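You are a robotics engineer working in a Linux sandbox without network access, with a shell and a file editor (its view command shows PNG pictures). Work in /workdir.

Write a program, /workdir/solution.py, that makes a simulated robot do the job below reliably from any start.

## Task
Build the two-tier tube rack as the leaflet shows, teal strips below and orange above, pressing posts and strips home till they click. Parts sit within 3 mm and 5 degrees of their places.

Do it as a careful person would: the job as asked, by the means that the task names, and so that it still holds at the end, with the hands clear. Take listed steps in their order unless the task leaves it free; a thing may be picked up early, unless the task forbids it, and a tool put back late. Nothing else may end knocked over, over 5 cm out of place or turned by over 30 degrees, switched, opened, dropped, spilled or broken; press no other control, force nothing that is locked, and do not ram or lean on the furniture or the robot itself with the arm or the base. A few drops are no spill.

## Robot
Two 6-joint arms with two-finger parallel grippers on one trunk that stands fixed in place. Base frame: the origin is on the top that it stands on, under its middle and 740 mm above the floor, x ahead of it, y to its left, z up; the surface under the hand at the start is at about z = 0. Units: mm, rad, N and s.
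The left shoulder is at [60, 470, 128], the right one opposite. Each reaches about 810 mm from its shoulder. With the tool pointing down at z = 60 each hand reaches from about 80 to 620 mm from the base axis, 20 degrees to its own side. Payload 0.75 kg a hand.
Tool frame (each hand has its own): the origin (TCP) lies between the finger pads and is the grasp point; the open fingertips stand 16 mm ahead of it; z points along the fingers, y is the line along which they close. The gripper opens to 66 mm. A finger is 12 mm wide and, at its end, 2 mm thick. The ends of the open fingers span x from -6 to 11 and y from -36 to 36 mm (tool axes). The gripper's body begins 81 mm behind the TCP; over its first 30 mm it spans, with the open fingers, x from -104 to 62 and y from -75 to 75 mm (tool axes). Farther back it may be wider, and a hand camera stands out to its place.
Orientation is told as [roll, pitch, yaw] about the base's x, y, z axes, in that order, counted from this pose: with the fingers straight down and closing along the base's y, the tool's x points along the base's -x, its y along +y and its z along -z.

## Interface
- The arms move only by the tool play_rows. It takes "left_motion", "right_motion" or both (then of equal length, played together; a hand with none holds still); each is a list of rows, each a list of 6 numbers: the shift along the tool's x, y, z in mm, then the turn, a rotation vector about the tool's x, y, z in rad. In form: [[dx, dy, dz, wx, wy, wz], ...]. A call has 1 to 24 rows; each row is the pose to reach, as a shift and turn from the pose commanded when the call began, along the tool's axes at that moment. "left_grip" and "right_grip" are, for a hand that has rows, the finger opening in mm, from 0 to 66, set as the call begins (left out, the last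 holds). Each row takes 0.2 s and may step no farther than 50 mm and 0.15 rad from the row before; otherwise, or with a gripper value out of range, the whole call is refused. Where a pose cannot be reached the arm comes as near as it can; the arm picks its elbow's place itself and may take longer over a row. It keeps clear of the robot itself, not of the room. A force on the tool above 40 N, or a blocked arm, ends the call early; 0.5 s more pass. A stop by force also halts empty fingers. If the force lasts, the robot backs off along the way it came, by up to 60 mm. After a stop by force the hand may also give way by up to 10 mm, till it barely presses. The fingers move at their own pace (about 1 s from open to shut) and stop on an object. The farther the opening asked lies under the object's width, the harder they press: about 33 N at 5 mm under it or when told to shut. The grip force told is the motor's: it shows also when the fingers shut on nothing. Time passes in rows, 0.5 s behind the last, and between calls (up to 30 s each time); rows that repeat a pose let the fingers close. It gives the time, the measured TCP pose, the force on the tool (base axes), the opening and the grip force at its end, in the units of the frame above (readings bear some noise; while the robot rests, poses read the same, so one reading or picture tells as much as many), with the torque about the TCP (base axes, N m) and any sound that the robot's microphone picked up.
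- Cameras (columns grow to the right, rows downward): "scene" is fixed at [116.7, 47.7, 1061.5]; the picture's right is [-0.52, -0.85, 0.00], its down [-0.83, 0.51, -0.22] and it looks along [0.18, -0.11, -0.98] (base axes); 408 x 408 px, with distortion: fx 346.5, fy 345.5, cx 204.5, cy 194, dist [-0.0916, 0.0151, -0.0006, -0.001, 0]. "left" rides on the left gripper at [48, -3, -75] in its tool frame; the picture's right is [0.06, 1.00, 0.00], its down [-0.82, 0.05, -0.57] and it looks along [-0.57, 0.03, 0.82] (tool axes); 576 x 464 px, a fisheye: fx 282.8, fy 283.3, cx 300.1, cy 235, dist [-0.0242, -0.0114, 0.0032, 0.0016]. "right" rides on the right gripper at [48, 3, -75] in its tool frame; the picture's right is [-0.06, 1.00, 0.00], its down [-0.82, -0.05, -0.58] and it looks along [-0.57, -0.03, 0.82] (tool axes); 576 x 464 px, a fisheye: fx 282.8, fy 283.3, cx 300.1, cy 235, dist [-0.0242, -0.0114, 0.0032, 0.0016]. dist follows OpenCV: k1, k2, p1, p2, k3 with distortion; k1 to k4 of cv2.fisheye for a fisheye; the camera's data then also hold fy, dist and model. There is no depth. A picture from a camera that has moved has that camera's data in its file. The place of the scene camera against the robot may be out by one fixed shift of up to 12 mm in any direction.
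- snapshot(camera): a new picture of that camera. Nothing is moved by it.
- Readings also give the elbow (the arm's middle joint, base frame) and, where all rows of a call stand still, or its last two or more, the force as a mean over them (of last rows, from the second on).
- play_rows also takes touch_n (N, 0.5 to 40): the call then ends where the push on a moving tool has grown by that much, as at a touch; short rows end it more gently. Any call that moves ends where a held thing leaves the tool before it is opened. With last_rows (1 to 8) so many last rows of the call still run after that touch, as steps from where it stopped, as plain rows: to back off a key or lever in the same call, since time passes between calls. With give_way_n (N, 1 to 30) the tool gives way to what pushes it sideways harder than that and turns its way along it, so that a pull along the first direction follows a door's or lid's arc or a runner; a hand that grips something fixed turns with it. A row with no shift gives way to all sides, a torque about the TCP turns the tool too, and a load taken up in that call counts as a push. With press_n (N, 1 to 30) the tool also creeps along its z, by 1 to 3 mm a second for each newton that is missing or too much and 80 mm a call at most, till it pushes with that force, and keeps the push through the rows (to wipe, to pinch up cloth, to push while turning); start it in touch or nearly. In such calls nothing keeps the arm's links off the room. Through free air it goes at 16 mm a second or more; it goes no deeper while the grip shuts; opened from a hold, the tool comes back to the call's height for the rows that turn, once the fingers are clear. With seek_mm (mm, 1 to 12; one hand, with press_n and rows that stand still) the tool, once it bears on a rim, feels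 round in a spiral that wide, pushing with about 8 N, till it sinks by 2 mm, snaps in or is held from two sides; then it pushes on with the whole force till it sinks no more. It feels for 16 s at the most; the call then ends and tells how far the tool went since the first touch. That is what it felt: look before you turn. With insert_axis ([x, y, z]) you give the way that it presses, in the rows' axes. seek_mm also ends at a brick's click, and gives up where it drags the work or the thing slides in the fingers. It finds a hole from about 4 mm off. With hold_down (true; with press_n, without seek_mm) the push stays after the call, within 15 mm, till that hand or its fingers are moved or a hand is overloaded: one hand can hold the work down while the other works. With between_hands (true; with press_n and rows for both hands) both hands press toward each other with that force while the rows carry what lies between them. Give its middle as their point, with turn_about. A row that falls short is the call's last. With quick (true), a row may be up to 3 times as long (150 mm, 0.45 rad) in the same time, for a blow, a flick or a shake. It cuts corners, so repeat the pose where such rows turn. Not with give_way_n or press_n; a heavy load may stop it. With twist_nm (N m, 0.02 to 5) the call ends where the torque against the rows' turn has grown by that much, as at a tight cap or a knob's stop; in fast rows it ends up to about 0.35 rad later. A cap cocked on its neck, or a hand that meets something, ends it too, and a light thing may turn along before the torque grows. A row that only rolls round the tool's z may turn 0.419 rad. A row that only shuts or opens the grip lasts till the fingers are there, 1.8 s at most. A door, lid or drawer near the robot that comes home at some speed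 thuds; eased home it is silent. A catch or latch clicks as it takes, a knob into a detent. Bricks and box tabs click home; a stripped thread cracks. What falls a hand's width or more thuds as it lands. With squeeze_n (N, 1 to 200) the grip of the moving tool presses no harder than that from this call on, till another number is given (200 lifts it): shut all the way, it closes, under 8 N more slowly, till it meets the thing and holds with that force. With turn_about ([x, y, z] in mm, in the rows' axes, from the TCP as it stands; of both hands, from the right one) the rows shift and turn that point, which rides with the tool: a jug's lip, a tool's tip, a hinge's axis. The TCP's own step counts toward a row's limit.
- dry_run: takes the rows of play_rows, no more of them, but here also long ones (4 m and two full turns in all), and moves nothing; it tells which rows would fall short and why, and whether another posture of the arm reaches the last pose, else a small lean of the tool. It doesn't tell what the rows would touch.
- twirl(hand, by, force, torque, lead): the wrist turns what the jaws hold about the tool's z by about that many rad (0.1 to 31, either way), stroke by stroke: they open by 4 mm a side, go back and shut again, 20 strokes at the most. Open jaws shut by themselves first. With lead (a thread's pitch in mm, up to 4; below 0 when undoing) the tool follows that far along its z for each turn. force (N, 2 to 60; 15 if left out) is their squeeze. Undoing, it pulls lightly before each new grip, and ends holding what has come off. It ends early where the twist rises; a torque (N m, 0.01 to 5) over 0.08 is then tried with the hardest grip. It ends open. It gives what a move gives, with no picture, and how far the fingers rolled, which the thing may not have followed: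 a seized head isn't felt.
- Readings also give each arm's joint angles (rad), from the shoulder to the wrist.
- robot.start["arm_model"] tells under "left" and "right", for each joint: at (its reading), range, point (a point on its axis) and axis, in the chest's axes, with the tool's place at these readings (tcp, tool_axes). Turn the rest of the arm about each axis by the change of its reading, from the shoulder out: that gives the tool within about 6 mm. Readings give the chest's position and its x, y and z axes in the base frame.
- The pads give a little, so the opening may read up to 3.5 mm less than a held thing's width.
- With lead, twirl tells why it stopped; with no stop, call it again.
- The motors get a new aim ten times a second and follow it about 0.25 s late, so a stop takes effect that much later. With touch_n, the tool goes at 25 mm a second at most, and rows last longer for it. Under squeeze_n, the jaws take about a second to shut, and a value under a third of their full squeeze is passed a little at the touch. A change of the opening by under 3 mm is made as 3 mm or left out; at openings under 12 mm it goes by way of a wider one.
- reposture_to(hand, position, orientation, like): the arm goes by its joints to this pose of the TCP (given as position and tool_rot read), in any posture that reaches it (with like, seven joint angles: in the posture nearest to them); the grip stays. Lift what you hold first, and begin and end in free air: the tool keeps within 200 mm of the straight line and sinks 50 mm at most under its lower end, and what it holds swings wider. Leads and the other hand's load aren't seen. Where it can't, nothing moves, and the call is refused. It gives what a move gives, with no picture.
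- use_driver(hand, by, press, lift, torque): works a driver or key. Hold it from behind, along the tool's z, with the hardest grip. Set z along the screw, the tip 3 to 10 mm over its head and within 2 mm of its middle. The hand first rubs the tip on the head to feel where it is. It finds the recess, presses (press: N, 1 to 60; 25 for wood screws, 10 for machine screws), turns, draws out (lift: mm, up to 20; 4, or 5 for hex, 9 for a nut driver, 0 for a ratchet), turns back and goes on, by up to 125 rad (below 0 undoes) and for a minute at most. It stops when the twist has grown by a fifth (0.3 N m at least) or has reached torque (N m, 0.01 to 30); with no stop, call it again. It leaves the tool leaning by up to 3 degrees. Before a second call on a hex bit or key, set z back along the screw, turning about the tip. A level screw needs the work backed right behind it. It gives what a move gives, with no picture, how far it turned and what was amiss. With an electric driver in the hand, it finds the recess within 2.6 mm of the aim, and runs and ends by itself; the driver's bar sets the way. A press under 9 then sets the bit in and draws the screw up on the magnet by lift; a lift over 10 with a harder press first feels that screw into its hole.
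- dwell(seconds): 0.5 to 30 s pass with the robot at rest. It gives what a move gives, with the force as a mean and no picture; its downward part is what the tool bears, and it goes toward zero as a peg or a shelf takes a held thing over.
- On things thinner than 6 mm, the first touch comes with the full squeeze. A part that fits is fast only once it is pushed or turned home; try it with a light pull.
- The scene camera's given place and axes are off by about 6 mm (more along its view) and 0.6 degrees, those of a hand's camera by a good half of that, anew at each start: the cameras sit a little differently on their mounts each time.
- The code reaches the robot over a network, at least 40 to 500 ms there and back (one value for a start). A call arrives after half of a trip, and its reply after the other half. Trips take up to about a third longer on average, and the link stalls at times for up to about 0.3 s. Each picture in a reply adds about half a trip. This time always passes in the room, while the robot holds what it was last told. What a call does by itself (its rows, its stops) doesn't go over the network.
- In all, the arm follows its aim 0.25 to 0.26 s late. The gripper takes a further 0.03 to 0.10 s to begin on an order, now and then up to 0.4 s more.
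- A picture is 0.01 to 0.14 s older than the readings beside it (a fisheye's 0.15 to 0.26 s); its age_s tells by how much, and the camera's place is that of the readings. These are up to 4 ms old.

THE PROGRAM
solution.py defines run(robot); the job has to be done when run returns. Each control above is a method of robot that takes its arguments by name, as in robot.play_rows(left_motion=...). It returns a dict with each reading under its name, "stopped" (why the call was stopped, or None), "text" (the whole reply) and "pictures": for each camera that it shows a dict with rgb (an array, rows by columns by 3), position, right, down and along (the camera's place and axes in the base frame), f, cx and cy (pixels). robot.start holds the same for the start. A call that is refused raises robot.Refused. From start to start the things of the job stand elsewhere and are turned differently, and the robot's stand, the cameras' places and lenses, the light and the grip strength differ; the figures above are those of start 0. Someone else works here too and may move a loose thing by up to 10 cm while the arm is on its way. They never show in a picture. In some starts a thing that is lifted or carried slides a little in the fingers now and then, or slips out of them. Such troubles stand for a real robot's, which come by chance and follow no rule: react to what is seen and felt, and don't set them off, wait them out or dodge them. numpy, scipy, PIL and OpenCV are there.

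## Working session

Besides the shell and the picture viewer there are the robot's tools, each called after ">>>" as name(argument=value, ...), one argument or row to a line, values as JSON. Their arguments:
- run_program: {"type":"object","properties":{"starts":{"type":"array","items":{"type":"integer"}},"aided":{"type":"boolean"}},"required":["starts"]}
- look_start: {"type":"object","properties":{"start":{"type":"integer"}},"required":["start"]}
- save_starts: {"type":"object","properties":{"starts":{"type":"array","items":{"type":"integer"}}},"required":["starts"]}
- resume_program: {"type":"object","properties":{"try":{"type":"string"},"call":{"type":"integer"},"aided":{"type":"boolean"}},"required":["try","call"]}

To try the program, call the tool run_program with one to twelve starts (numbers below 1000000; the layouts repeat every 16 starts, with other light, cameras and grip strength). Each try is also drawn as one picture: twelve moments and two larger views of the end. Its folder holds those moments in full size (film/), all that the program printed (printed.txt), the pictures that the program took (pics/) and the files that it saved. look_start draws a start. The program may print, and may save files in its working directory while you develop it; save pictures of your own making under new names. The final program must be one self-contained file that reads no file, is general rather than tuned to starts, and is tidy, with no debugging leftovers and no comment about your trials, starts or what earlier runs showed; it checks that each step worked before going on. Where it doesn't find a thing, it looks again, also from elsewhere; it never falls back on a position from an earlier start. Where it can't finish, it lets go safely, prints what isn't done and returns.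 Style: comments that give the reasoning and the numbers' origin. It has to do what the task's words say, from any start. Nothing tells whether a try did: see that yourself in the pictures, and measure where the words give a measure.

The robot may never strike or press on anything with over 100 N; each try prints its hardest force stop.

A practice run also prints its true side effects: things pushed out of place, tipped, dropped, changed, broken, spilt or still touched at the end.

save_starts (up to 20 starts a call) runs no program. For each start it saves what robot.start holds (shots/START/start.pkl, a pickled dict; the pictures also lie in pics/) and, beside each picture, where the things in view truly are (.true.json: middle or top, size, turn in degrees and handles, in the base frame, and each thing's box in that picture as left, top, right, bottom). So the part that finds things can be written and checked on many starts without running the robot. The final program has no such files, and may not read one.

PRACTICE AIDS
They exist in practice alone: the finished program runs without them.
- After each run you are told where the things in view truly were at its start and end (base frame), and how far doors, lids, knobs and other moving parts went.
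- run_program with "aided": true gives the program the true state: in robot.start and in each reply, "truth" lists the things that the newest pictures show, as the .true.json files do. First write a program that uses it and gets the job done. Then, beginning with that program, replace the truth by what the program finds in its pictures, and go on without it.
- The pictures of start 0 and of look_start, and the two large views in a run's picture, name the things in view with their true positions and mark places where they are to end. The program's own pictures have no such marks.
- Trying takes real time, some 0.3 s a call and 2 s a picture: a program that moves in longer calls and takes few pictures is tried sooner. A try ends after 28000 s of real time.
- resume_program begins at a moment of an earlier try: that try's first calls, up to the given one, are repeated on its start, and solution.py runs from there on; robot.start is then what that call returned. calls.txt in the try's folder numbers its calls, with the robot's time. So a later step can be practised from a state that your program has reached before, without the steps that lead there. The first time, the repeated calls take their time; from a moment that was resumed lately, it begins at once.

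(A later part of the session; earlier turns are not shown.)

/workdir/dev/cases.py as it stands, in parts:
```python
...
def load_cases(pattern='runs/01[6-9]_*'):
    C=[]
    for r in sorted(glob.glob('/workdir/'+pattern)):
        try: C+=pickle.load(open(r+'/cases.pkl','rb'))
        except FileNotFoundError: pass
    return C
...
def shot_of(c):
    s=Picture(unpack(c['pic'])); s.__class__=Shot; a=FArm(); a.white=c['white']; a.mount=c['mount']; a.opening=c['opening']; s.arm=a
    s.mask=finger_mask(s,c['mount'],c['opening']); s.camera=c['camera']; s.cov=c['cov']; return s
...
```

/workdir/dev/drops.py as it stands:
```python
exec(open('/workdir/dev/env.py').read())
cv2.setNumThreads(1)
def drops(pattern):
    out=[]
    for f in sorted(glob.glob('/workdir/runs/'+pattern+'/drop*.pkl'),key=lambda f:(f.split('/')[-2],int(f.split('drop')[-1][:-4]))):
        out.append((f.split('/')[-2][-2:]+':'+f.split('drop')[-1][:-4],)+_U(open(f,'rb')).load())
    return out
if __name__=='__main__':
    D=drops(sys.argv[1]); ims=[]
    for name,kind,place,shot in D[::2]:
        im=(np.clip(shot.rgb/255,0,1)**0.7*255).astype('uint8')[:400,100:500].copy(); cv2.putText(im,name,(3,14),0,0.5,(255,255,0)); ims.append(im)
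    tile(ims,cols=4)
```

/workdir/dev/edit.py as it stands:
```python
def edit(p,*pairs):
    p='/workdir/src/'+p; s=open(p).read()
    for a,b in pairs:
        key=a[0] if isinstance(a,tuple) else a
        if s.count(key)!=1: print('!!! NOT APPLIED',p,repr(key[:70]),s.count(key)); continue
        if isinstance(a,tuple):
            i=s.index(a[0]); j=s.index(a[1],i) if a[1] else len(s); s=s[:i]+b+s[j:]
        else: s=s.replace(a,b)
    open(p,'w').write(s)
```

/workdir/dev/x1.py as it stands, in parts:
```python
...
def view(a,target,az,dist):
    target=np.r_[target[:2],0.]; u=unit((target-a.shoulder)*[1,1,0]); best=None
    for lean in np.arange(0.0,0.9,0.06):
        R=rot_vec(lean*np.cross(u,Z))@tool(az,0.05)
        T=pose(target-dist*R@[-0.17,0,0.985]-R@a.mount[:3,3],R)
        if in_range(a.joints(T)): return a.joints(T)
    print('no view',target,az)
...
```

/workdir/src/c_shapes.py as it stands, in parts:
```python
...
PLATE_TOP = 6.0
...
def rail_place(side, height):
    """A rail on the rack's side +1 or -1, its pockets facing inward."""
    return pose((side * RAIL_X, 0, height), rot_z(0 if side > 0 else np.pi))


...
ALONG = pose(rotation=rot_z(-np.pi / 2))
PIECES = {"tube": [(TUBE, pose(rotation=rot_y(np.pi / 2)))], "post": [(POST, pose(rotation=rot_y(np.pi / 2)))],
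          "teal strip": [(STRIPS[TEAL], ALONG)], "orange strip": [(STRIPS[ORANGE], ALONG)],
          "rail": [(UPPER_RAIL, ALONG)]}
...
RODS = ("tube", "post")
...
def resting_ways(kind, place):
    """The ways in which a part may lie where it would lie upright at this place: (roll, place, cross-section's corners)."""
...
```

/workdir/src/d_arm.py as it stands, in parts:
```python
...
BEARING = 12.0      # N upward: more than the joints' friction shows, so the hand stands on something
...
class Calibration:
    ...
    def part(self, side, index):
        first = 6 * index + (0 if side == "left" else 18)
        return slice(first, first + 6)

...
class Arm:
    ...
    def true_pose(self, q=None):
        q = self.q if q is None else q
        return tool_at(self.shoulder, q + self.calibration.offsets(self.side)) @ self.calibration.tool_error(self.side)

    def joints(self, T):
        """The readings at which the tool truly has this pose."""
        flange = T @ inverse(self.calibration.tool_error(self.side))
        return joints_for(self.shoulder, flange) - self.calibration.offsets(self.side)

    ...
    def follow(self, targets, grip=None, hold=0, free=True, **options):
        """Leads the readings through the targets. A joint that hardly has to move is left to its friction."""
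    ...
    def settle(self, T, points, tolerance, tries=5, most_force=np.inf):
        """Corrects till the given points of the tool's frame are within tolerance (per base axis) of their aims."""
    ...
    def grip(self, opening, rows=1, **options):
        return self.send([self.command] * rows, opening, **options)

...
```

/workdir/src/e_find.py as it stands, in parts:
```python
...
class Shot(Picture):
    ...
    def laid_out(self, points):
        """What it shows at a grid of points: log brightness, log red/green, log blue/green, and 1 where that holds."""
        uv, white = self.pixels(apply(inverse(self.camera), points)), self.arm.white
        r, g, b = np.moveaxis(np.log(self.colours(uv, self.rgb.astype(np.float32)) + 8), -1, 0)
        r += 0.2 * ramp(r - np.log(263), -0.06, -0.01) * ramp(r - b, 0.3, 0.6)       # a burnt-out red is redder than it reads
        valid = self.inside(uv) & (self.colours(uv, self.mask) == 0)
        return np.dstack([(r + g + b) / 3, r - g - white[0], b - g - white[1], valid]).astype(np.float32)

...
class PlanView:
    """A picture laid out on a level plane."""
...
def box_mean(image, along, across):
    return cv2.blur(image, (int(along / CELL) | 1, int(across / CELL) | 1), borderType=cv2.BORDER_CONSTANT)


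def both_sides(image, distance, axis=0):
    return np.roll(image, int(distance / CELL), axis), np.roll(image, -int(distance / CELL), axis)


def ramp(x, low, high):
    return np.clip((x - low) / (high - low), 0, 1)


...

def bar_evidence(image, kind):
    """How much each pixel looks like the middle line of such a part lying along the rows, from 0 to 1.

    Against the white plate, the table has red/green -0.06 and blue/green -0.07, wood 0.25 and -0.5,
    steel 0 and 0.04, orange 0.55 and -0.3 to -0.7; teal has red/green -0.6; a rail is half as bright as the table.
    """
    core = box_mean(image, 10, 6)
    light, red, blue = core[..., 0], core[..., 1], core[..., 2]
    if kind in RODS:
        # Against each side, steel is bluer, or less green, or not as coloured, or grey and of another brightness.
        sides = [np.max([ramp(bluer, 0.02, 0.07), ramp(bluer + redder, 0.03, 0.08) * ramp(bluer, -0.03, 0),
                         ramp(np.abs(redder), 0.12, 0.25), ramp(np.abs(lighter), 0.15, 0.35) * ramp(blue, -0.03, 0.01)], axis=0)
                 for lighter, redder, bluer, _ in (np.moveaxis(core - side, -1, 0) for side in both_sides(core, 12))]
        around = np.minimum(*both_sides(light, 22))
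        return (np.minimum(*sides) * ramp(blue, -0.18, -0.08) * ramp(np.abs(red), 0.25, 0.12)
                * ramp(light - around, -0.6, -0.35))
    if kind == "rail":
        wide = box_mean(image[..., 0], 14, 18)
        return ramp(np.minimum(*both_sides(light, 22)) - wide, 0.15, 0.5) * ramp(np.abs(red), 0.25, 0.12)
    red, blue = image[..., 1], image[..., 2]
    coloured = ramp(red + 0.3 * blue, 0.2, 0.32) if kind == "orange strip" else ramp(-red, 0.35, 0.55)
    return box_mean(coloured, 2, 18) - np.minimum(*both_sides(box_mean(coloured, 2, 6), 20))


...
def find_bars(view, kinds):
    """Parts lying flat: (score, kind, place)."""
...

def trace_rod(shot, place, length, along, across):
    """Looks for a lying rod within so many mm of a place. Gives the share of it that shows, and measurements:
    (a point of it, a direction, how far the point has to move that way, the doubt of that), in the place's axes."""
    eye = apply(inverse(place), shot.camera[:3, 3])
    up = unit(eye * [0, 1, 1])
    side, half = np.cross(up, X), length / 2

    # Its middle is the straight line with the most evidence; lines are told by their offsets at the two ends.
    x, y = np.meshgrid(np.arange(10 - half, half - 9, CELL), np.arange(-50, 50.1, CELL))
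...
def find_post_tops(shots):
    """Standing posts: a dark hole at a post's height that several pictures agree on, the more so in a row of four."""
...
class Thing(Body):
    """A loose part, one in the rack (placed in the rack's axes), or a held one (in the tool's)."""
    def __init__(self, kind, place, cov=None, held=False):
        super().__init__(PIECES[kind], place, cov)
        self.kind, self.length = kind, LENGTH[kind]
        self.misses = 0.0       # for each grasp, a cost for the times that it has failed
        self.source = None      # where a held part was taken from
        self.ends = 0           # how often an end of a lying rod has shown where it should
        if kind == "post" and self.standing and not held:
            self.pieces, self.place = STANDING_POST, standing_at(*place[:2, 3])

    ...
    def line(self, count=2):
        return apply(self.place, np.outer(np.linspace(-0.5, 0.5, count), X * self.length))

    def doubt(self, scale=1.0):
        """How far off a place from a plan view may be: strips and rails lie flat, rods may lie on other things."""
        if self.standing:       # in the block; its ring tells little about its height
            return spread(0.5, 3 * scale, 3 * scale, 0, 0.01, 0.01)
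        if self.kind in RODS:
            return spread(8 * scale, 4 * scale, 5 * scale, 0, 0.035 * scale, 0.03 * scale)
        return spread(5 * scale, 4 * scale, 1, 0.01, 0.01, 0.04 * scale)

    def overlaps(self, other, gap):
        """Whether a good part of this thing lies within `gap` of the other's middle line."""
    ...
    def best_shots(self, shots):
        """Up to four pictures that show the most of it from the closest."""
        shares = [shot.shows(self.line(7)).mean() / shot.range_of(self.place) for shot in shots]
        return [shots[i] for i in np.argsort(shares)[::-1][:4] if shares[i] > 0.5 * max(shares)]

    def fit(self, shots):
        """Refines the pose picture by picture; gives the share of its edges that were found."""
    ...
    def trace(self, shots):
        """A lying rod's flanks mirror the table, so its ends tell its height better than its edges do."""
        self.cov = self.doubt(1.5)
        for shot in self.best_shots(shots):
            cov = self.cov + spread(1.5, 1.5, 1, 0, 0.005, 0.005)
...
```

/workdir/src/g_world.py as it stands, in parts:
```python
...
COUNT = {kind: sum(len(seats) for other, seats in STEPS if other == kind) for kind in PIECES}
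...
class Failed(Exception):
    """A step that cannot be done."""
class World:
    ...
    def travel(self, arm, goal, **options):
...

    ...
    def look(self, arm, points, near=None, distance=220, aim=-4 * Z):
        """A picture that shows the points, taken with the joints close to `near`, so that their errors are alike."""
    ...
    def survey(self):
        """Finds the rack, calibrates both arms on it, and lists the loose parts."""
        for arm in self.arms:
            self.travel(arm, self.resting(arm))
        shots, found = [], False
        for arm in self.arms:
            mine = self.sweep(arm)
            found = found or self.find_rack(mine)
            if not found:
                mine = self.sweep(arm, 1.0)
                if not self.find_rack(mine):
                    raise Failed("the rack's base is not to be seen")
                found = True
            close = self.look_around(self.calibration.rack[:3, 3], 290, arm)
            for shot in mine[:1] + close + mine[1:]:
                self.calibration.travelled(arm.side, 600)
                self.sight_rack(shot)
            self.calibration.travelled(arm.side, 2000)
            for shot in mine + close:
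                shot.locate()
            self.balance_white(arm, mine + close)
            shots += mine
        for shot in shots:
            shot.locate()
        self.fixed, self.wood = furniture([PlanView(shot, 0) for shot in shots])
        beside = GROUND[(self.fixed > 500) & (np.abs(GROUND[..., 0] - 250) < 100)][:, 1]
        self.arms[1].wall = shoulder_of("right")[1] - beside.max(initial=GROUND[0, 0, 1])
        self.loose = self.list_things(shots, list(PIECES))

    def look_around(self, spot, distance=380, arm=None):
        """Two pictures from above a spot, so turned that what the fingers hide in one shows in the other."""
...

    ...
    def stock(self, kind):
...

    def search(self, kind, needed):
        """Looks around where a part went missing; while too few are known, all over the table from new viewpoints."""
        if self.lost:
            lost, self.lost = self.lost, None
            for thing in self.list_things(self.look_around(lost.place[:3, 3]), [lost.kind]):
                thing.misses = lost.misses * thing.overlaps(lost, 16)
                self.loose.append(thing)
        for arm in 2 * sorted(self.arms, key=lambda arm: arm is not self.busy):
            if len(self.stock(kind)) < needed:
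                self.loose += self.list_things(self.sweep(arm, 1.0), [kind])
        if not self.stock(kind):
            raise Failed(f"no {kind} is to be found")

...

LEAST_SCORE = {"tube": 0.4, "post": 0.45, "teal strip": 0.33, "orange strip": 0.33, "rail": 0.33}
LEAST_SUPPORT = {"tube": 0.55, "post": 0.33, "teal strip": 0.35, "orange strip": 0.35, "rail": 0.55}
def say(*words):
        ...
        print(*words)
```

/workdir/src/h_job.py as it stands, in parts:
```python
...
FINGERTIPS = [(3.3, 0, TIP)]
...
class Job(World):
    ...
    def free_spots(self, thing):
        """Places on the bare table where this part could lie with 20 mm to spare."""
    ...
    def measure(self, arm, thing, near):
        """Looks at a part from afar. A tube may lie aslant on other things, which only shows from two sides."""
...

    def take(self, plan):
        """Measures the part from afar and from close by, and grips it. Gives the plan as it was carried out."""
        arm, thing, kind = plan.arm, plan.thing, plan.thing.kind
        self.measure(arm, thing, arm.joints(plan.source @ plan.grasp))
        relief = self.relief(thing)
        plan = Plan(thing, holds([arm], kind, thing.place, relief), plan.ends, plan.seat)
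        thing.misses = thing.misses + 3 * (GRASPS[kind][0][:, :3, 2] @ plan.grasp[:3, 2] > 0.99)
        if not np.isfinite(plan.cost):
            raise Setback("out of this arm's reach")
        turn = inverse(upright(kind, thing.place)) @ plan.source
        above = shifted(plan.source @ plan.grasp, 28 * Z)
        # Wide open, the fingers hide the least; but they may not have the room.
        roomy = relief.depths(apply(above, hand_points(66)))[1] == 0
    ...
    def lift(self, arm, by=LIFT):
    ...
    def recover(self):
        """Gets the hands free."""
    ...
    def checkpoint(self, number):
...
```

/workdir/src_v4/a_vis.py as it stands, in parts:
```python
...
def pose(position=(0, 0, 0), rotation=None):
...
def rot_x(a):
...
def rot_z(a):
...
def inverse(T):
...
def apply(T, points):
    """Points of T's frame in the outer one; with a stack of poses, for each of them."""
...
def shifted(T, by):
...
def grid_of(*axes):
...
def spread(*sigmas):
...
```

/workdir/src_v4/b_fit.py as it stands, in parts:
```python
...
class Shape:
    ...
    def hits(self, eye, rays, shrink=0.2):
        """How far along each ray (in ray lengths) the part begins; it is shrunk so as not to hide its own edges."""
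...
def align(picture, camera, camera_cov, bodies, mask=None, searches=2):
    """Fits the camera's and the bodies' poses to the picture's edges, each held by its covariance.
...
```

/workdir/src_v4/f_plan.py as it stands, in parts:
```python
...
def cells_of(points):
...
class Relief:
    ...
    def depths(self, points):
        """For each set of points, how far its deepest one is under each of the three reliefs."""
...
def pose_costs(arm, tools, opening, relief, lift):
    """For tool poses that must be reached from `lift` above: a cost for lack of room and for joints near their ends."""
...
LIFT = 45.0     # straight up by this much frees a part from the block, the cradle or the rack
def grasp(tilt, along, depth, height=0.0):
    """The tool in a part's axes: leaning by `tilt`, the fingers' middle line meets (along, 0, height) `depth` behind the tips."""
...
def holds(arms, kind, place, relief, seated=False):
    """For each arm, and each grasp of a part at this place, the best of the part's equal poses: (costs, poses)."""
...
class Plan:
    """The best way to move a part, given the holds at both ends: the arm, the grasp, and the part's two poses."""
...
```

View /workdir/pics/m.png

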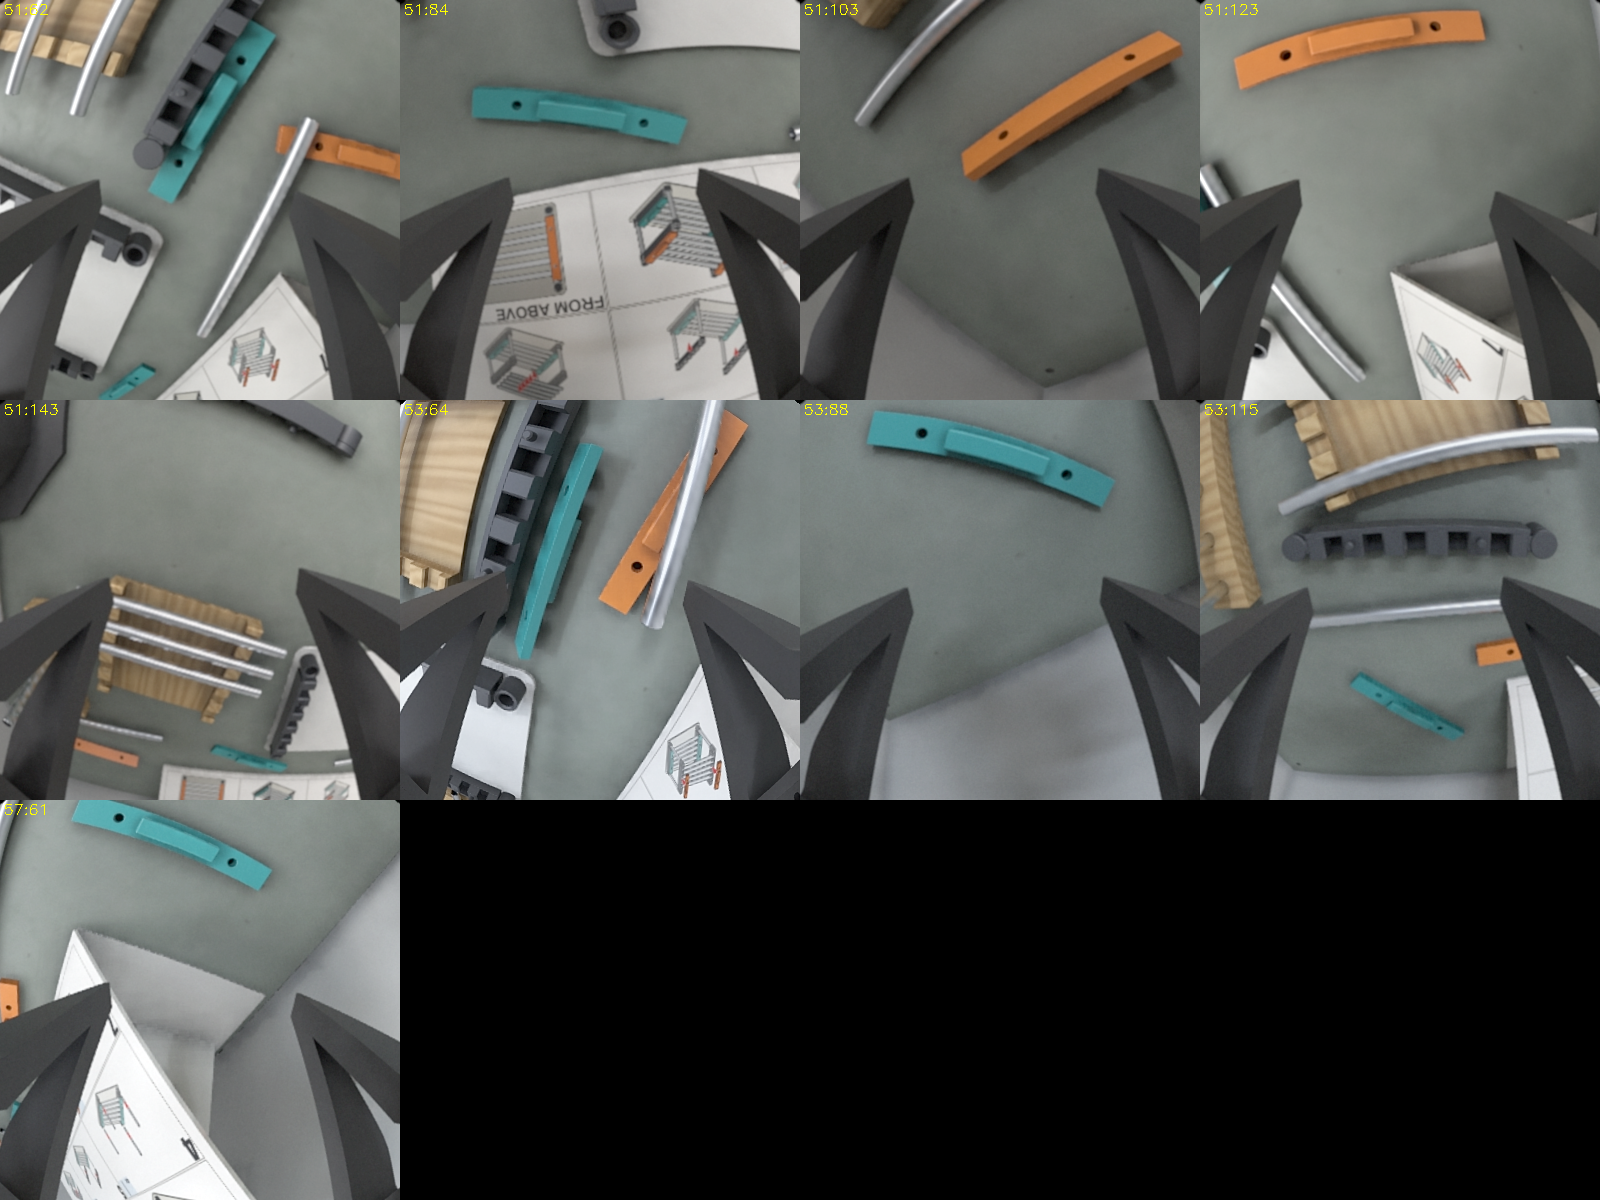

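```bash
cd /workdir && sed -n 1,86p src/b_fit.py; sed -n 105,126p src/b_fit.py
```

```text
# ---------------------------------------------------------------- shapes

WHITE, BLACK, STEEL, TEAL, ORANGE, FINGER, NOTHING = range(7)
# An edge shows against what lies behind, against a dark recess, or against its own side face. A steel flank
# mirrors what lies beside it; what shows is the band that mirrors the room, some 1.2 mm farther in (0.2 in the hand).
OUTLINE, RECESS, CREASE, BAND = range(4)
BAND_INSET, BAND_DOUBT = 1.2, 0.7


class Shape:
    """A part as boxes and upright cylinders (to tell what hides what), and as points on its edges."""

    def __init__(self, material):
        self.material = material
        self.boxes = np.zeros((0, 2, 3))
        self.cylinders = np.zeros((0, 5))    # x, y, radius, bottom, top
        self.flanks = np.zeros((0, 4))       # x, y, radius, z of points on a cylinder's outline
        self.edges = np.zeros((0, 13))       # point, tangent, into the main face, into the other face, kind

    def box(self, low, high):
        self.boxes = np.r_[self.boxes, [[np.minimum(low, high), np.maximum(low, high)]]]

    def cylinder(self, x, y, radius, bottom, top, points=0):
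        self.cylinders = np.r_[self.cylinders, [[x, y, radius, bottom, top]]]
        for z in bottom + (top - bottom) * (np.arange(points) + 0.5) / max(points, 1):
            self.flanks = np.r_[self.flanks, [[x, y, radius, z]]]

    def _add(self, *columns):
        n = len(columns[0])
        self.edges = np.r_[self.edges, np.column_stack(
            [np.broadcast_to(c, (n, 3)) for c in columns[:4]] + [np.full(n, columns[4])])]

    def line(self, a, b, main, other, points, kind=OUTLINE):
        a, b = np.array(a, float), np.array(b, float)
        self._add(a + np.outer((np.arange(points) + 0.5) / points, b - a), unit(b - a), main, other, kind)

    def arc(self, middle, radius, main, other, points, kind=OUTLINE, span=(0, 2 * np.pi)):
        """Like line, on a level circle; the faces' directions are given as (outward, upward)."""
        a = span[0] + (span[1] - span[0]) * (np.arange(points) + 0.5) / points
        out = np.column_stack([np.cos(a), np.sin(a), 0 * a])
        up = np.array([0, 0, 1.0])
        self._add(middle + radius * out, np.cross(up, out), main[0] * out + main[1] * up,
                  other[0] * out + other[1] * up, kind)

    def edges_from(self, eye):
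        """The edge points, with those of the cylinders' outlines as they are seen from `eye`."""
        if not len(self.flanks):
            return self.edges
        x, y, r, z = np.tile(self.flanks, (2, 1)).T
        side = np.repeat([1, -1], len(self.flanks))
        a = np.arctan2(eye[1] - y, eye[0] - x) + side * np.arccos(
            np.minimum(r / np.hypot(eye[0] - x, eye[1] - y), 1))
        out = np.column_stack([np.cos(a), np.sin(a), 0 * a])
        points = np.column_stack([x, y, z]) + r[:, None] * out
        kind = np.full(len(a), BAND if self.material == STEEL else OUTLINE)
        return np.r_[self.edges, np.column_stack([points, np.tile([0, 0, 1], (len(a), 1)), -out, -out, kind])]

    def hits(self, eye, rays, shrink=0.2):
        """How far along each ray (in ray lengths) the part begins; it is shrunk so as not to hide its own edges."""
        rays = np.where(np.abs(rays) < 1e-9, 1e-9, rays)
        first = np.full(len(rays), np.inf)
        if len(self.boxes):
            a = (self.boxes[:, 0] + shrink - eye) / rays[:, None]
            b = (self.boxes[:, 1] - shrink - eye) / rays[:, None]
            enter, leave = np.minimum(a, b).max(2), np.maximum(a, b).min(2)
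            first = np.where((enter < leave) & (enter > 0), enter, np.inf).min(1)
        if len(self.cylinders):
            x, y, r, bottom, top = self.cylinders.T
            dx, dy, dz = rays.T[:, :, None]
            square = dx * dx + dy * dy
            mid = ((x - eye[0]) * dx + (y - eye[1]) * dy) / square
            half = mid * mid - ((x - eye[0]) ** 2 + (y - eye[1]) ** 2 - (r - shrink) ** 2) / square
            root = np.sqrt(np.maximum(half, 0))
            a, b = (bottom + shrink - eye[2]) / dz, (top - shrink - eye[2]) / dz
            enter = np.maximum(mid - root, np.minimum(a, b))
            leave = np.minimum(mid + root, np.maximum(a, b))
            first = np.minimum(first, np.where((half > 0) & (enter < leave) & (enter > 0), enter, np.inf).min(1))
        return first


X, Y, Z = np.eye(3)


# ---------------------------------------------------------------- fitting shapes to a picture
def contrast(material, behind, kind, folded):
    """The colour step expected from an edge's far side to its main face: (usable, direction or 0 for any)."""
    step = np.zeros((len(kind), 3))
    alike = behind == material
    if material == STEEL:
        step[kind == RECESS] = GREY
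        return ~folded | (kind == RECESS), step
    if material in HUE:
        step[:] = np.where(alike[:, None], GREY, HUE[material])
        return ~alike | (kind != OUTLINE), step
    if material == WHITE:
        step[:] = GREY
        return behind != STEEL, step
    if material == FINGER:
        step[:] = -GREY
        return behind != BLACK, step
    step[:] = np.where(alike[:, None], GREY, -GREY)
    for hue in HUE:
        step[behind == hue] = -HUE[hue]
    return np.where(alike, kind == RECESS, behind != STEEL), step
```

```bash
cd /workdir && python3 - <<'E'
exec(open('/workdir/dev/edit.py').read())
edit('e_find.py',
("""    red, blue = image[..., 1], image[..., 2]
    coloured = ramp(red + 0.3 * blue, 0.2, 0.32) if kind == "orange strip" else ramp(-red, 0.35, 0.55)
    return box_mean(coloured, 2, 18) - np.minimum(*both_sides(box_mean(coloured, 2, 6), 20))
""","""    return box_mean(coloured(image, kind), 2, 18) - np.minimum(*both_sides(box_mean(coloured(image, kind), 2, 6), 20))
"""),
("def bar_evidence(image, kind):",'''def coloured(image, kind):
    """How much each pixel has the colour of a strip or of a rail, from 0 to 1."""
    light, red, blue = np.moveaxis(image[..., :3], -1, 0)
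    if kind == "rail":
        return ramp(np.percentile(light, 60) - light, 0.2, 0.5) * ramp(red + blue, -0.12, -0.02)
    return ramp(red + 0.3 * blue, 0.2, 0.32) if kind == "orange strip" else ramp(-red, 0.35, 0.55)


def bar_evidence(image, kind):'''),
("def trace_rod(shot,",'''def match_outlines(shot, kind, place):
    """For each way in which a strip or rail may rest near this place: the area (mm2) by which its outline covers more of
    its colour than of the ground, and the place where it does so."""
    x, y = np.meshgrid(np.arange(-125, 126.0), np.arange(-50, 51.0))
    ground = np.dstack([x, y, 0 * x])
    turns = [place @ pose(rotation=rot_z(angle)) for angle in np.radians(np.arange(-4, 4.1, 1))]
    images = [shot.laid_out(apply(turn, ground)) for turn in turns]
    images = [(2 * coloured(image, kind) - 1) * (image[..., 3] > 0.99) for image in images]
    found = []
    for _, way, _ in resting_ways(kind, place):
        shape, local = PIECES[kind][0]
        eye, points = (apply(inverse(way @ local), p) for p in (shot.camera[:3, 3], apply(place, ground[12:-12, 12:-12])))
        outline = np.isfinite(shape.hits(eye, (points - eye).reshape(-1, 3), 0)).reshape(points.shape[:2])
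        areas = np.array([cv2.matchTemplate(image.astype(np.float32), outline.astype(np.float32), cv2.TM_CCORR) for image in images])
        turn, row, column = np.unravel_index(areas.argmax(), areas.shape)
        found.append((areas.max(), turns[turn] @ pose((column - 12, row - 12, 0))))
    return found


def trace_rod(shot,'''))
E
cat > dev/v17.py <<'E'
exec(open('/workdir/dev/cases.py').read())
__name__='x'; exec(open('/workdir/dev/drops.py').read().split('\n',1)[1])
def flat(p): return pose(p[:3,3]*[1,1,0],rot_z(np.arctan2(p[1,0],p[0,0])))
def show(name,shot,kind,p):
    for _ in range(2):
        f=match_outlines(shot,kind,p); p=max(f,key=lambda f:f[0])[1]
    A=np.array([a for a,_ in f]); t=Thing(kind,f[0][1],spread(4,4,3,0.02,0.03,0.03)); align(shot, shot.camera, np.zeros((6, 6)), [t], shot.mask, 2)
    print(name,kind[:4],int(A.max()),(A-A.max()).astype(int),'edges',round(t.support,2),'z',t.place[2,3].round(1))
for name,kind,place,shot in drops('020_*'):
    B=[b for b in find_bars(PlanView(shot,10),[kind]) if np.linalg.norm(b[2][:3,3]-place[:3,3])<150]
    if B: show(name,shot,kind,max(B,key=lambda b:b[0])[2])
for c in load_cases('runs/019_start5[0347]'):
    if c['what']=='refit' and c['kind'] not in RODS and c['args']==(True,) and (c['run'][-2:]!='50' or c['n']<250): show(c['run'][-2:]+' '+str(c['n']),shot_of(c),c['kind'],flat(c.get('after',c['place'])))
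E
python3 dev/v17.py
```

```text
51:62 teal 2823 [    0 -1501 -1364  -162  -241   -83] edges 0.94 z -1.7
51:64 teal 2708 [   0 -655 -646 -746 -112  -90] edges 0.82 z -2.2
51:84 teal 3349 [    0  -972  -972  -109 -1109  -144] edges 0.74 z -0.6
51:86 teal 3054 [    0 -1584 -1498  -186  -384   -36] edges 0.98 z -0.7
51:103 oran 3120 [ -124 -1478 -1384     0  -294  -126] edges 0.33 z -1.3
51:105 oran 2475 [ -27 -624 -584   -9 -689    0] edges 0.4 z -0.8
51:123 oran 3076 [    0  -986 -1118  -662  -110   -68] edges 0.98 z -3.0
51:125 oran 3054 [    0 -1494 -1512  -420  -227  -136] edges 1.0 z -3.1
51:143 rail -137 [ -79 -107 -100    0  -99  -65] edges 0.22 z -0.6
53:64 teal 2650 [-628 -412 -535    0 -610 -615] edges 0.4 z 1.0
53:66 teal 2786 [-220 -922 -983    0  -88 -342] edges 0.26 z 3.4
53:88 teal 3079 [    0 -1505 -1498  -278  -505   -47] edges 0.98 z 0.7
53:90 teal 3292 [    0 -1040 -1045  -105  -946   -55] edges 0.78 z 0.6
53:115 rail 2244 [   0 -165 -267 -167 -193 -188] edges 0.53 z 1.5
53:117 rail 1634 [   0  -34 -208 -208 -195 -160] edges 0.41 z 0.5
57:61 teal 2885 [    0 -1348 -1347  -247  -403   -39] edges 0.97 z -2.3
57:63 teal 3063 [    0 -1106  -975  -125  -649  -110] edges 1.0 z -2.3
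50 235 teal 2923 [    0 -1602 -1454  -254  -251   -83] edges 0.98 z -0.0
53 196 teal 3126 [    0 -1632 -1773  -454  -365  -220] edges 1.0 z -0.3
53 234 teal 3130 [    0 -1544 -1549  -266  -266    -1] edges 0.96 z 1.0
53 403 rail 1853 [  -7    0 -463 -463 -441 -382] edges 0.68 z 0.6
53 473 rail 2845 [   0   -5 -523 -551 -524 -466] edges 0.72 z 0.3
53 663 oran 3153 [    0 -1795 -1652  -344  -345   -76] edges 0.98 z 0.7
53 707 oran 3074 [    0 -1595 -1607  -408  -279  -191] edges 0.96 z -0.6
53 733 oran 1688 [ -965  -553     0  -646  -718 -1133] edges 0.3 z 3.0
53 758 oran 1758 [-969 -602    0 -664 -626 -980] edges 0.36 z 0.2
53 775 oran 3007 [  -19 -1447 -1526  -316  -230     0] edges 0.96 z -0.4
54 193 teal 3176 [    0 -1438 -1433  -236  -568     0] edges 0.82 z 1.7
54 225 teal 3246 [    0 -1102 -1239  -746   -87   -77] edges 0.78 z 1.1
54 244 teal 3029 [    0 -1456 -1534  -328  -188  -107] edges 0.95 z 0.5
57 183 teal 2531 [    0 -1110 -1124  -112  -195   -84] edges 1.0 z -1.7
57 212 teal 3081 [    0 -1526 -1523  -314  -408  -101] edges 0.92 z -0.1
57 398 rail 2888 [   0  -85 -479 -557 -460 -434] edges 0.72 z 1.1
57 411 rail 3769 [   0 -142 -397 -395 -393 -405] edges 0.63 z 0.9
57 443 rail 121 [   0 -138 -769 -734 -785 -674] edges 0.67 z -0.5
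57 623 oran 3051 [    0 -1574 -1565  -287  -366  -242] edges 0.98 z -0.4
57 659 oran 3575 [    0 -1084  -881  -528 -1168  -472] edges 0.83 z -0.6
```

```bash
cd /workdir && python3 - <<'E'
exec(open('/workdir/dev/edit.py').read())
edit('e_find.py',
("        self.ends = 0 ","        self.fallen = False     # whether it may have tumbled\n        self.ends = 0 "))
edit('h_job.py',
("""    def take(self, plan):
""",'''    def turn_up(self, arm, thing, grasp):
        """A fallen strip or rail may rest on another side. Its outline from two sides tells; pushes tip it back."""
        for _ in range(4):
            areas, near = 0, arm.joints(thing.place @ grasp)
            for k in (1, -1):
                shot = self.look(arm, thing.line(5), near, 200, 30 * (0.3 * k * thing.place[:3, 1] - Z))
                found = match_outlines(shot, thing.kind, thing.place)
                areas = areas + np.array([area for area, _ in found])
                thing.place = found[areas.argmax()][1]
            roll, _, corners = resting_ways(thing.kind, thing.place)[areas.argmax()]
            say("    rests", round(np.degrees(roll)), areas.astype(int), thing.place[:3, 3])
            if roll == 0 or areas.max() < 1000:     # the last: it is not here, as the next look will find
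                return
            self.tip_over(arm, thing, grasp, np.sign(roll), corners)

    def tip_over(self, arm, thing, grasp, k, corners):
        """Leads the shut fingertips against the part's upper side, along the arc about the edge that it is to tip over."""
        pivot = k * (k * corners[corners[:, 2] < 0.5, 1]).max() * Y
        touch = np.array([0, -k * corners[:, 1].max(), corners[:, 2].max() - 4.5]) - pivot
        sweep = np.arctan2(abs(touch[1]), touch[2]) + 0.45
        way = [pivot + touch - 8 * k * Y] + [pivot + rot_x(-k * angle) @ touch for angle in np.linspace(0, sweep, 8)]
        # The fingers flare backward; leaning back, they meet it with their tips.
        leans = [rot_x(k * lean) @ grasp[:3, :3] for lean in (0.4, 0.2, 0)]
        options = np.array([[thing.place @ pose(point - R @ FINGERTIPS[0], R) for point in way] for R in leans])
        tools = options[(pose_costs(arm, options[:, 0], 0, self.relief(thing), LIFT) + [0, 0.5, 1]).argmin()]
        over = shifted(tools[0], 15 * Z)
        self.travel(arm, arm.joints(over), hold=2, grip=0)
        arm.settle(over, FINGERTIPS, [2, 2, 4], 3)
        arm.line(tools[0], pace=8, hold=1, free=False)
        arm.settle(tools[0], FINGERTIPS, [3, 3, 1.5], 3, BEARING)
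        arm.follow(arm.joints(tools[1:]), hold=1, free=False)
        say("    tipped", apply(inverse(thing.place), apply(arm.true_pose(), FINGERTIPS[0])), way[-1], arm.force)
        self.lift(arm)
        thing.place = thing.place @ pose(pivot + 7 * k * Y)

    def take(self, plan):
'''),
("""        self.measure(arm, thing, arm.joints(plan.source @ plan.grasp))
""","""        if thing.fallen and kind not in RODS:
            self.turn_up(arm, thing, inverse(thing.place) @ plan.source @ plan.grasp)
        self.measure(arm, thing, arm.joints(plan.source @ plan.grasp))
"""))
edit('g_world.py',
("        self.loose = self.list_things(shots, list(PIECES))\n","        self.gather(shots, list(PIECES))\n        for thing in self.loose:\n            thing.fallen = False\n"),
(("    def search(self, kind, needed):","LEAST_SCORE = "),
'''    def lacking(self, kind):
        return COUNT[kind] - sum(thing.kind == kind for thing in self.loose + self.built)

    def search(self, kind, needed):
        """Looks around where a part went missing; while too few are known, all over the table from new viewpoints."""
        if self.lost:
            lost, self.lost, known = self.lost, None, len(self.loose)
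            self.gather(self.look_around(lost.place[:3, 3]), [lost.kind])
            for thing in self.loose[known:]:
                thing.misses = lost.misses * thing.overlaps(lost, 16)
        for arm in 2 * sorted(self.arms, key=lambda arm: arm is not self.busy):
            if len(self.stock(kind)) < needed:
                self.gather(self.sweep(arm, 1.0), [kind])
        if not self.stock(kind):
            raise Failed(f"no {kind} is to be found")

    def gather(self, shots, kinds):
        """Lists the parts of these kinds that the pictures show; while some are lacking, doubtful ones get a closer look."""
        doubtful = self.list_things(shots, kinds)
        for kind in kinds:
            for thing in [thing for thing in doubtful if thing.kind == kind][:self.lacking(kind) + 2]:
                if self.lacking(kind) and not any(thing.overlaps(other, 16) for other in self.stock(kind)):
                    self.list_things(self.look_around(thing.place[:3, 3], 260), [kind])

    def list_things(self, shots, kinds):
        """Adds the parts that clearly show to the loose ones, as far as any are lacking. Gives the rest, likeliest first."""
        rack = self.calibration.rack
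        bars = [kind for kind in kinds if kind != "post" or len(kinds) == 1]     # a post lies only after a fall
        found = [bar for shot in shots for bar in find_bars(PlanView(shot, 12), bars)]
        found += find_post_tops(shots) if "post" in kinds else []
        known = self.loose + [Thing(part.kind, rack @ part.place) for part in self.built] + [
            Thing("rail", rack @ rail_place(k, PLATE_TOP) @ inverse(ALONG)) for k in (1, -1)]
        clear, doubtful, tried = [], [], []
        for score, kind, place in sorted(found, key=lambda f: -f[0]):
            thing = Thing(kind, place)
            taken = [other for other in known + clear
                     if other.kind == kind or other.kind == "tube" and kind == "post" and not thing.standing]
            if (any(thing.overlaps(other, 16) for other in taken) or score < LEAST_SCORE[kind]
                    or any(thing.overlaps(other, 5) for other in tried if other.kind == kind)
                    or self.fixed[tuple(cells_of(place[:3, 3]))] > 60):
                continue
            tried.append(thing)
            thing = examine(kind, place, shots, tumbled=len(kinds) == 1)
            thing.score = score + thing.support
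            say("  candidate", kind, round(score, 2), round(thing.support, 2), thing.place[:3, 3].round())
            if not any(thing.overlaps(other, 10) for other in taken):
                (clear if thing.support > LEAST_SUPPORT[kind] else doubtful).append(thing)
        for thing in sorted(clear, key=lambda thing: -thing.score):
            if self.lacking(thing.kind):
                self.loose.append(thing)
                if thing.kind in RODS and not thing.standing:
                    thing.trace(shots)
        return sorted(doubtful, key=lambda thing: -thing.score)


def examine(kind, place, shots, tumbled):
    """Fits a part near this place; a rail with its pockets either way round."""
    options = [Thing(kind, place @ pose(rotation=rot_z(turn)), Thing(kind, place).doubt(1.3))
               for turn in ((0, np.pi) if kind == "rail" else (0,))]
    thing = max(options, key=lambda option: option.fit(shots))
    thing.fallen = True
    if tumbled and kind not in RODS and thing.support < LEAST_SUPPORT[kind]:
        # On another side its edges do not fit, but its outline does: that covers at least its narrowest view.
        areas = [max(match_outlines(shot, kind, place), key=lambda match: match[0]) for shot in thing.best_shots(shots)[:2]]
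        if areas:
            thing.place = areas[0][1]
            thing.support = np.mean([area for area, _ in areas]) / LEAST_AREA[kind.split()[-1]] * LEAST_SUPPORT[kind]
            say("    outline", [round(area) for area, _ in areas])
    return thing


LEAST_AREA = {"strip": 1000, "rail": 2200}
'''))
E
cat > dev/x_drop.py <<'E'


def drop_rolled(job, thing, roll, height):
    starts = holds(job.arms, thing.kind, thing.place, job.relief(thing))
    plan = Plan(thing, starts, starts)
    if plan.cost > 6:
        return None
    plan = job.take(plan)
    arm = plan.arm
    job.lift(arm, 45)
    relief = job.relief()
    spots = job.free_spots(thing)
    wide = grid_of(np.linspace(-90, 90, 13), np.linspace(-50, 50, 6), [0])
    spots = spots[relief.depths(apply(spots, wide))[1] == 0]
    spots = np.r_[spots, spots @ pose(rotation=rot_z(np.pi))]
    goals = np.concatenate([shifted(spots, height * Z) @ pose(rotation=rot_x(k * roll)) @ inverse(arm.load.place) for k in (1, -1)])
    cost = pose_costs(arm, goals, 40, relief, 30) + 0.3 * np.abs(arm.joints(goals) - arm.q).sum(1)
    say("DROP", thing.kind, round(np.degrees(roll)), cost.min(), len(spots))
    job.travel(arm, arm.joints(goals[cost.argmin()]), hold=2)
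    job.lost = Thing(thing.kind, arm.true_pose() @ arm.load.place)
    arm.load = None
    arm.grip(50, 4)
    job.lift(arm, 60)
    return arm


def run(robot):
    job = Job(robot)
    job.survey()
    job.checkpoint(0)
    rng = np.random.default_rng(int(abs(job.calibration.rack[0, 3])))
    for kind in ("teal strip", "rail"):
        thing = min(job.stock(kind), key=lambda t: Plan(t, *[holds(job.arms, t.kind, t.place, job.relief(t))] * 2).cost)
        for n in range(8):
            try:
                drop_rolled(job, thing, rng.uniform(1.15, 1.45), 55)
            except Setback as e:
                say("SETBACK", e)
                job.recover()
            job.search(kind, 2)
            thing = job.stock(kind)[-1]
            if sum(1 for l in open("debug.txt") if "DROP " + kind in l) >= 4:
                break
E
python3 dev/build.py dev/x_drop.py
```

```text
(no output)
```

>>> run_program(
  starts=[51,57],
  aided=true,
)

```text
start 51: the program ran to its end; ended at 406 s after 216 calls; force stops 0; side effects: none; picture: runs/021_start51/film.png
truly, at the start (base frame, mm): white rack base middle [386.0, 9.0, 20.0], turned -87.0 degrees; long bright tube middle [252.0, 294.0, 22.0], turned -85.0 degrees; long bright tube middle [543.0, 161.0, 11.0], turned 101.0 degrees; long bright tube middle [314.0, 299.0, 22.0], turned -85.0 degrees; long bright tube middle [181.0, 180.0, 6.0], turned -77.0 degrees; long bright tube middle [375.0, 305.0, 22.0], turned -85.0 degrees; long bright tube middle [263.0, -244.0, 22.0], turned -102.0 degrees; long bright tube middle [293.0, -251.0, 22.0], turned -102.0 degrees; long bright tube middle [324.0, -257.0, 22.0], turned -102.0 degrees; long bright tube middle [486.0, -378.0, 6.0], turned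 -93.0 degrees; long bright tube middle [287.0, -499.0, 6.0], turned 169.0 degrees; black side rail middle [444.0, 280.0, 17.0], turned 0.0 degrees; black side rail middle [167.0, -238.0, 17.0], turned -17.0 degrees; short bright post middle [289.0, -408.0, 71.0], turned 90.0 degrees; short bright post middle [335.0, -407.0, 71.0], turned 90.0 degrees; short bright post middle [381.0, -407.0, 71.0], turned 90.0 degrees
truly, at the end (base frame, mm): white rack base middle [386.0, 9.0, 20.0], turned -87.0 degrees; long bright tube middle [252.0, 294.0, 22.0], turned -85.0 degrees; long bright tube middle [543.0, 161.0, 11.0], turned 101.0 degrees; long bright tube middle [314.0, 299.0, 22.0], turned -85.0 degrees; long bright tube middle [181.0, 180.0, 6.0], turned -77.0 degrees; long bright tube middle [375.0, 305.0, 22.0], turned -85.0 degrees; long bright tube middle [263.0, -244.0, 22.0], turned -102.0 degrees; long bright tube middle [293.0, -251.0, 22.0], turned -102.0 degrees; long bright tube middle [324.0, -257.0, 22.0], turned -102.0 degrees; long bright tube middle [486.0, -378.0, 6.0], turned -93.0 degrees; long bright tube middle [287.0, -499.0, 6.0], turned 169.0 degrees; black side rail middle [444.0, 280.0, 17.0], turned 0.0 degrees; black side rail middle [226.0, -243.0, 11.0], turned -12.0 degrees; short bright post middle [289.0, -408.0, 71.0], turned 90.0 degrees; short bright post middle [335.0, -407.0, 71.0], turned 90.0 degrees; short bright post middle [381.0, -407.0, 71.0], turned 90.0 degrees

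start 57: the program ran to its end; ended at 378 s after 186 calls; force stops 0; side effects: none; picture: runs/021_start57/film.png
truly, at the start (base frame, mm): white rack base middle [351.0, -16.0, 20.0], turned 177.0 degrees; long bright tube middle [248.0, 270.0, 22.0], turned -90.0 degrees; long bright tube middle [501.0, 226.0, 6.0], turned -88.0 degrees; long bright tube middle [310.0, 270.0, 22.0], turned -90.0 degrees; long bright tube middle [423.0, 284.0, 6.0], turned 96.0 degrees; long bright tube middle [372.0, 270.0, 22.0], turned -90.0 degrees; long bright tube middle [161.0, -185.0, 6.0], turned 95.0 degrees; long bright tube middle [214.0, -303.0, 6.0], turned -92.0 degrees; long bright tube middle [310.0, -270.0, 22.0], turned -90.0 degrees; long bright tube middle [574.0, -346.0, 6.0], turned 122.0 degrees; long bright tube middle [372.0, -270.0, 22.0], turned -90.0 degrees; black side rail middle [172.0, 262.0, 17.0], turned -174.0 degrees; black side rail middle [434.0, -289.0, 17.0], turned 2.0 degrees; short bright post middle [293.0, -483.0, 71.0], turned 106.0 degrees; short bright post middle [337.0, -471.0, 71.0], turned 106.0 degrees; short bright post middle [382.0, -458.0, 71.0], turned 106.0 degrees
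truly, at the end (base frame, mm): white rack base middle [351.0, -16.0, 20.0], turned 177.0 degrees; long bright tube middle [248.0, 270.0, 22.0], turned -90.0 degrees; long bright tube middle [501.0, 226.0, 6.0], turned -88.0 degrees; long bright tube middle [310.0, 270.0, 22.0], turned -90.0 degrees; long bright tube middle [423.0, 284.0, 6.0], turned 96.0 degrees; long bright tube middle [372.0, 270.0, 22.0], turned -90.0 degrees; long bright tube middle [161.0, -185.0, 6.0], turned 95.0 degrees; long bright tube middle [214.0, -303.0, 6.0], turned -92.0 degrees; long bright tube middle [310.0, -270.0, 22.0], turned -90.0 degrees; long bright tube middle [574.0, -346.0, 6.0], turned 122.0 degrees; long bright tube middle [372.0, -270.0, 22.0], turned -90.0 degrees; black side rail middle [172.0, 262.0, 17.0], turned -174.0 degrees; black side rail middle [335.0, -36.0, 16.0], turned -99.0 degrees; short bright post middle [293.0, -483.0, 71.0], turned 106.0 degrees; short bright post middle [337.0, -471.0, 71.0], turned 106.0 degrees; short bright post middle [382.0, -458.0, 71.0], turned 106.0 degrees
```

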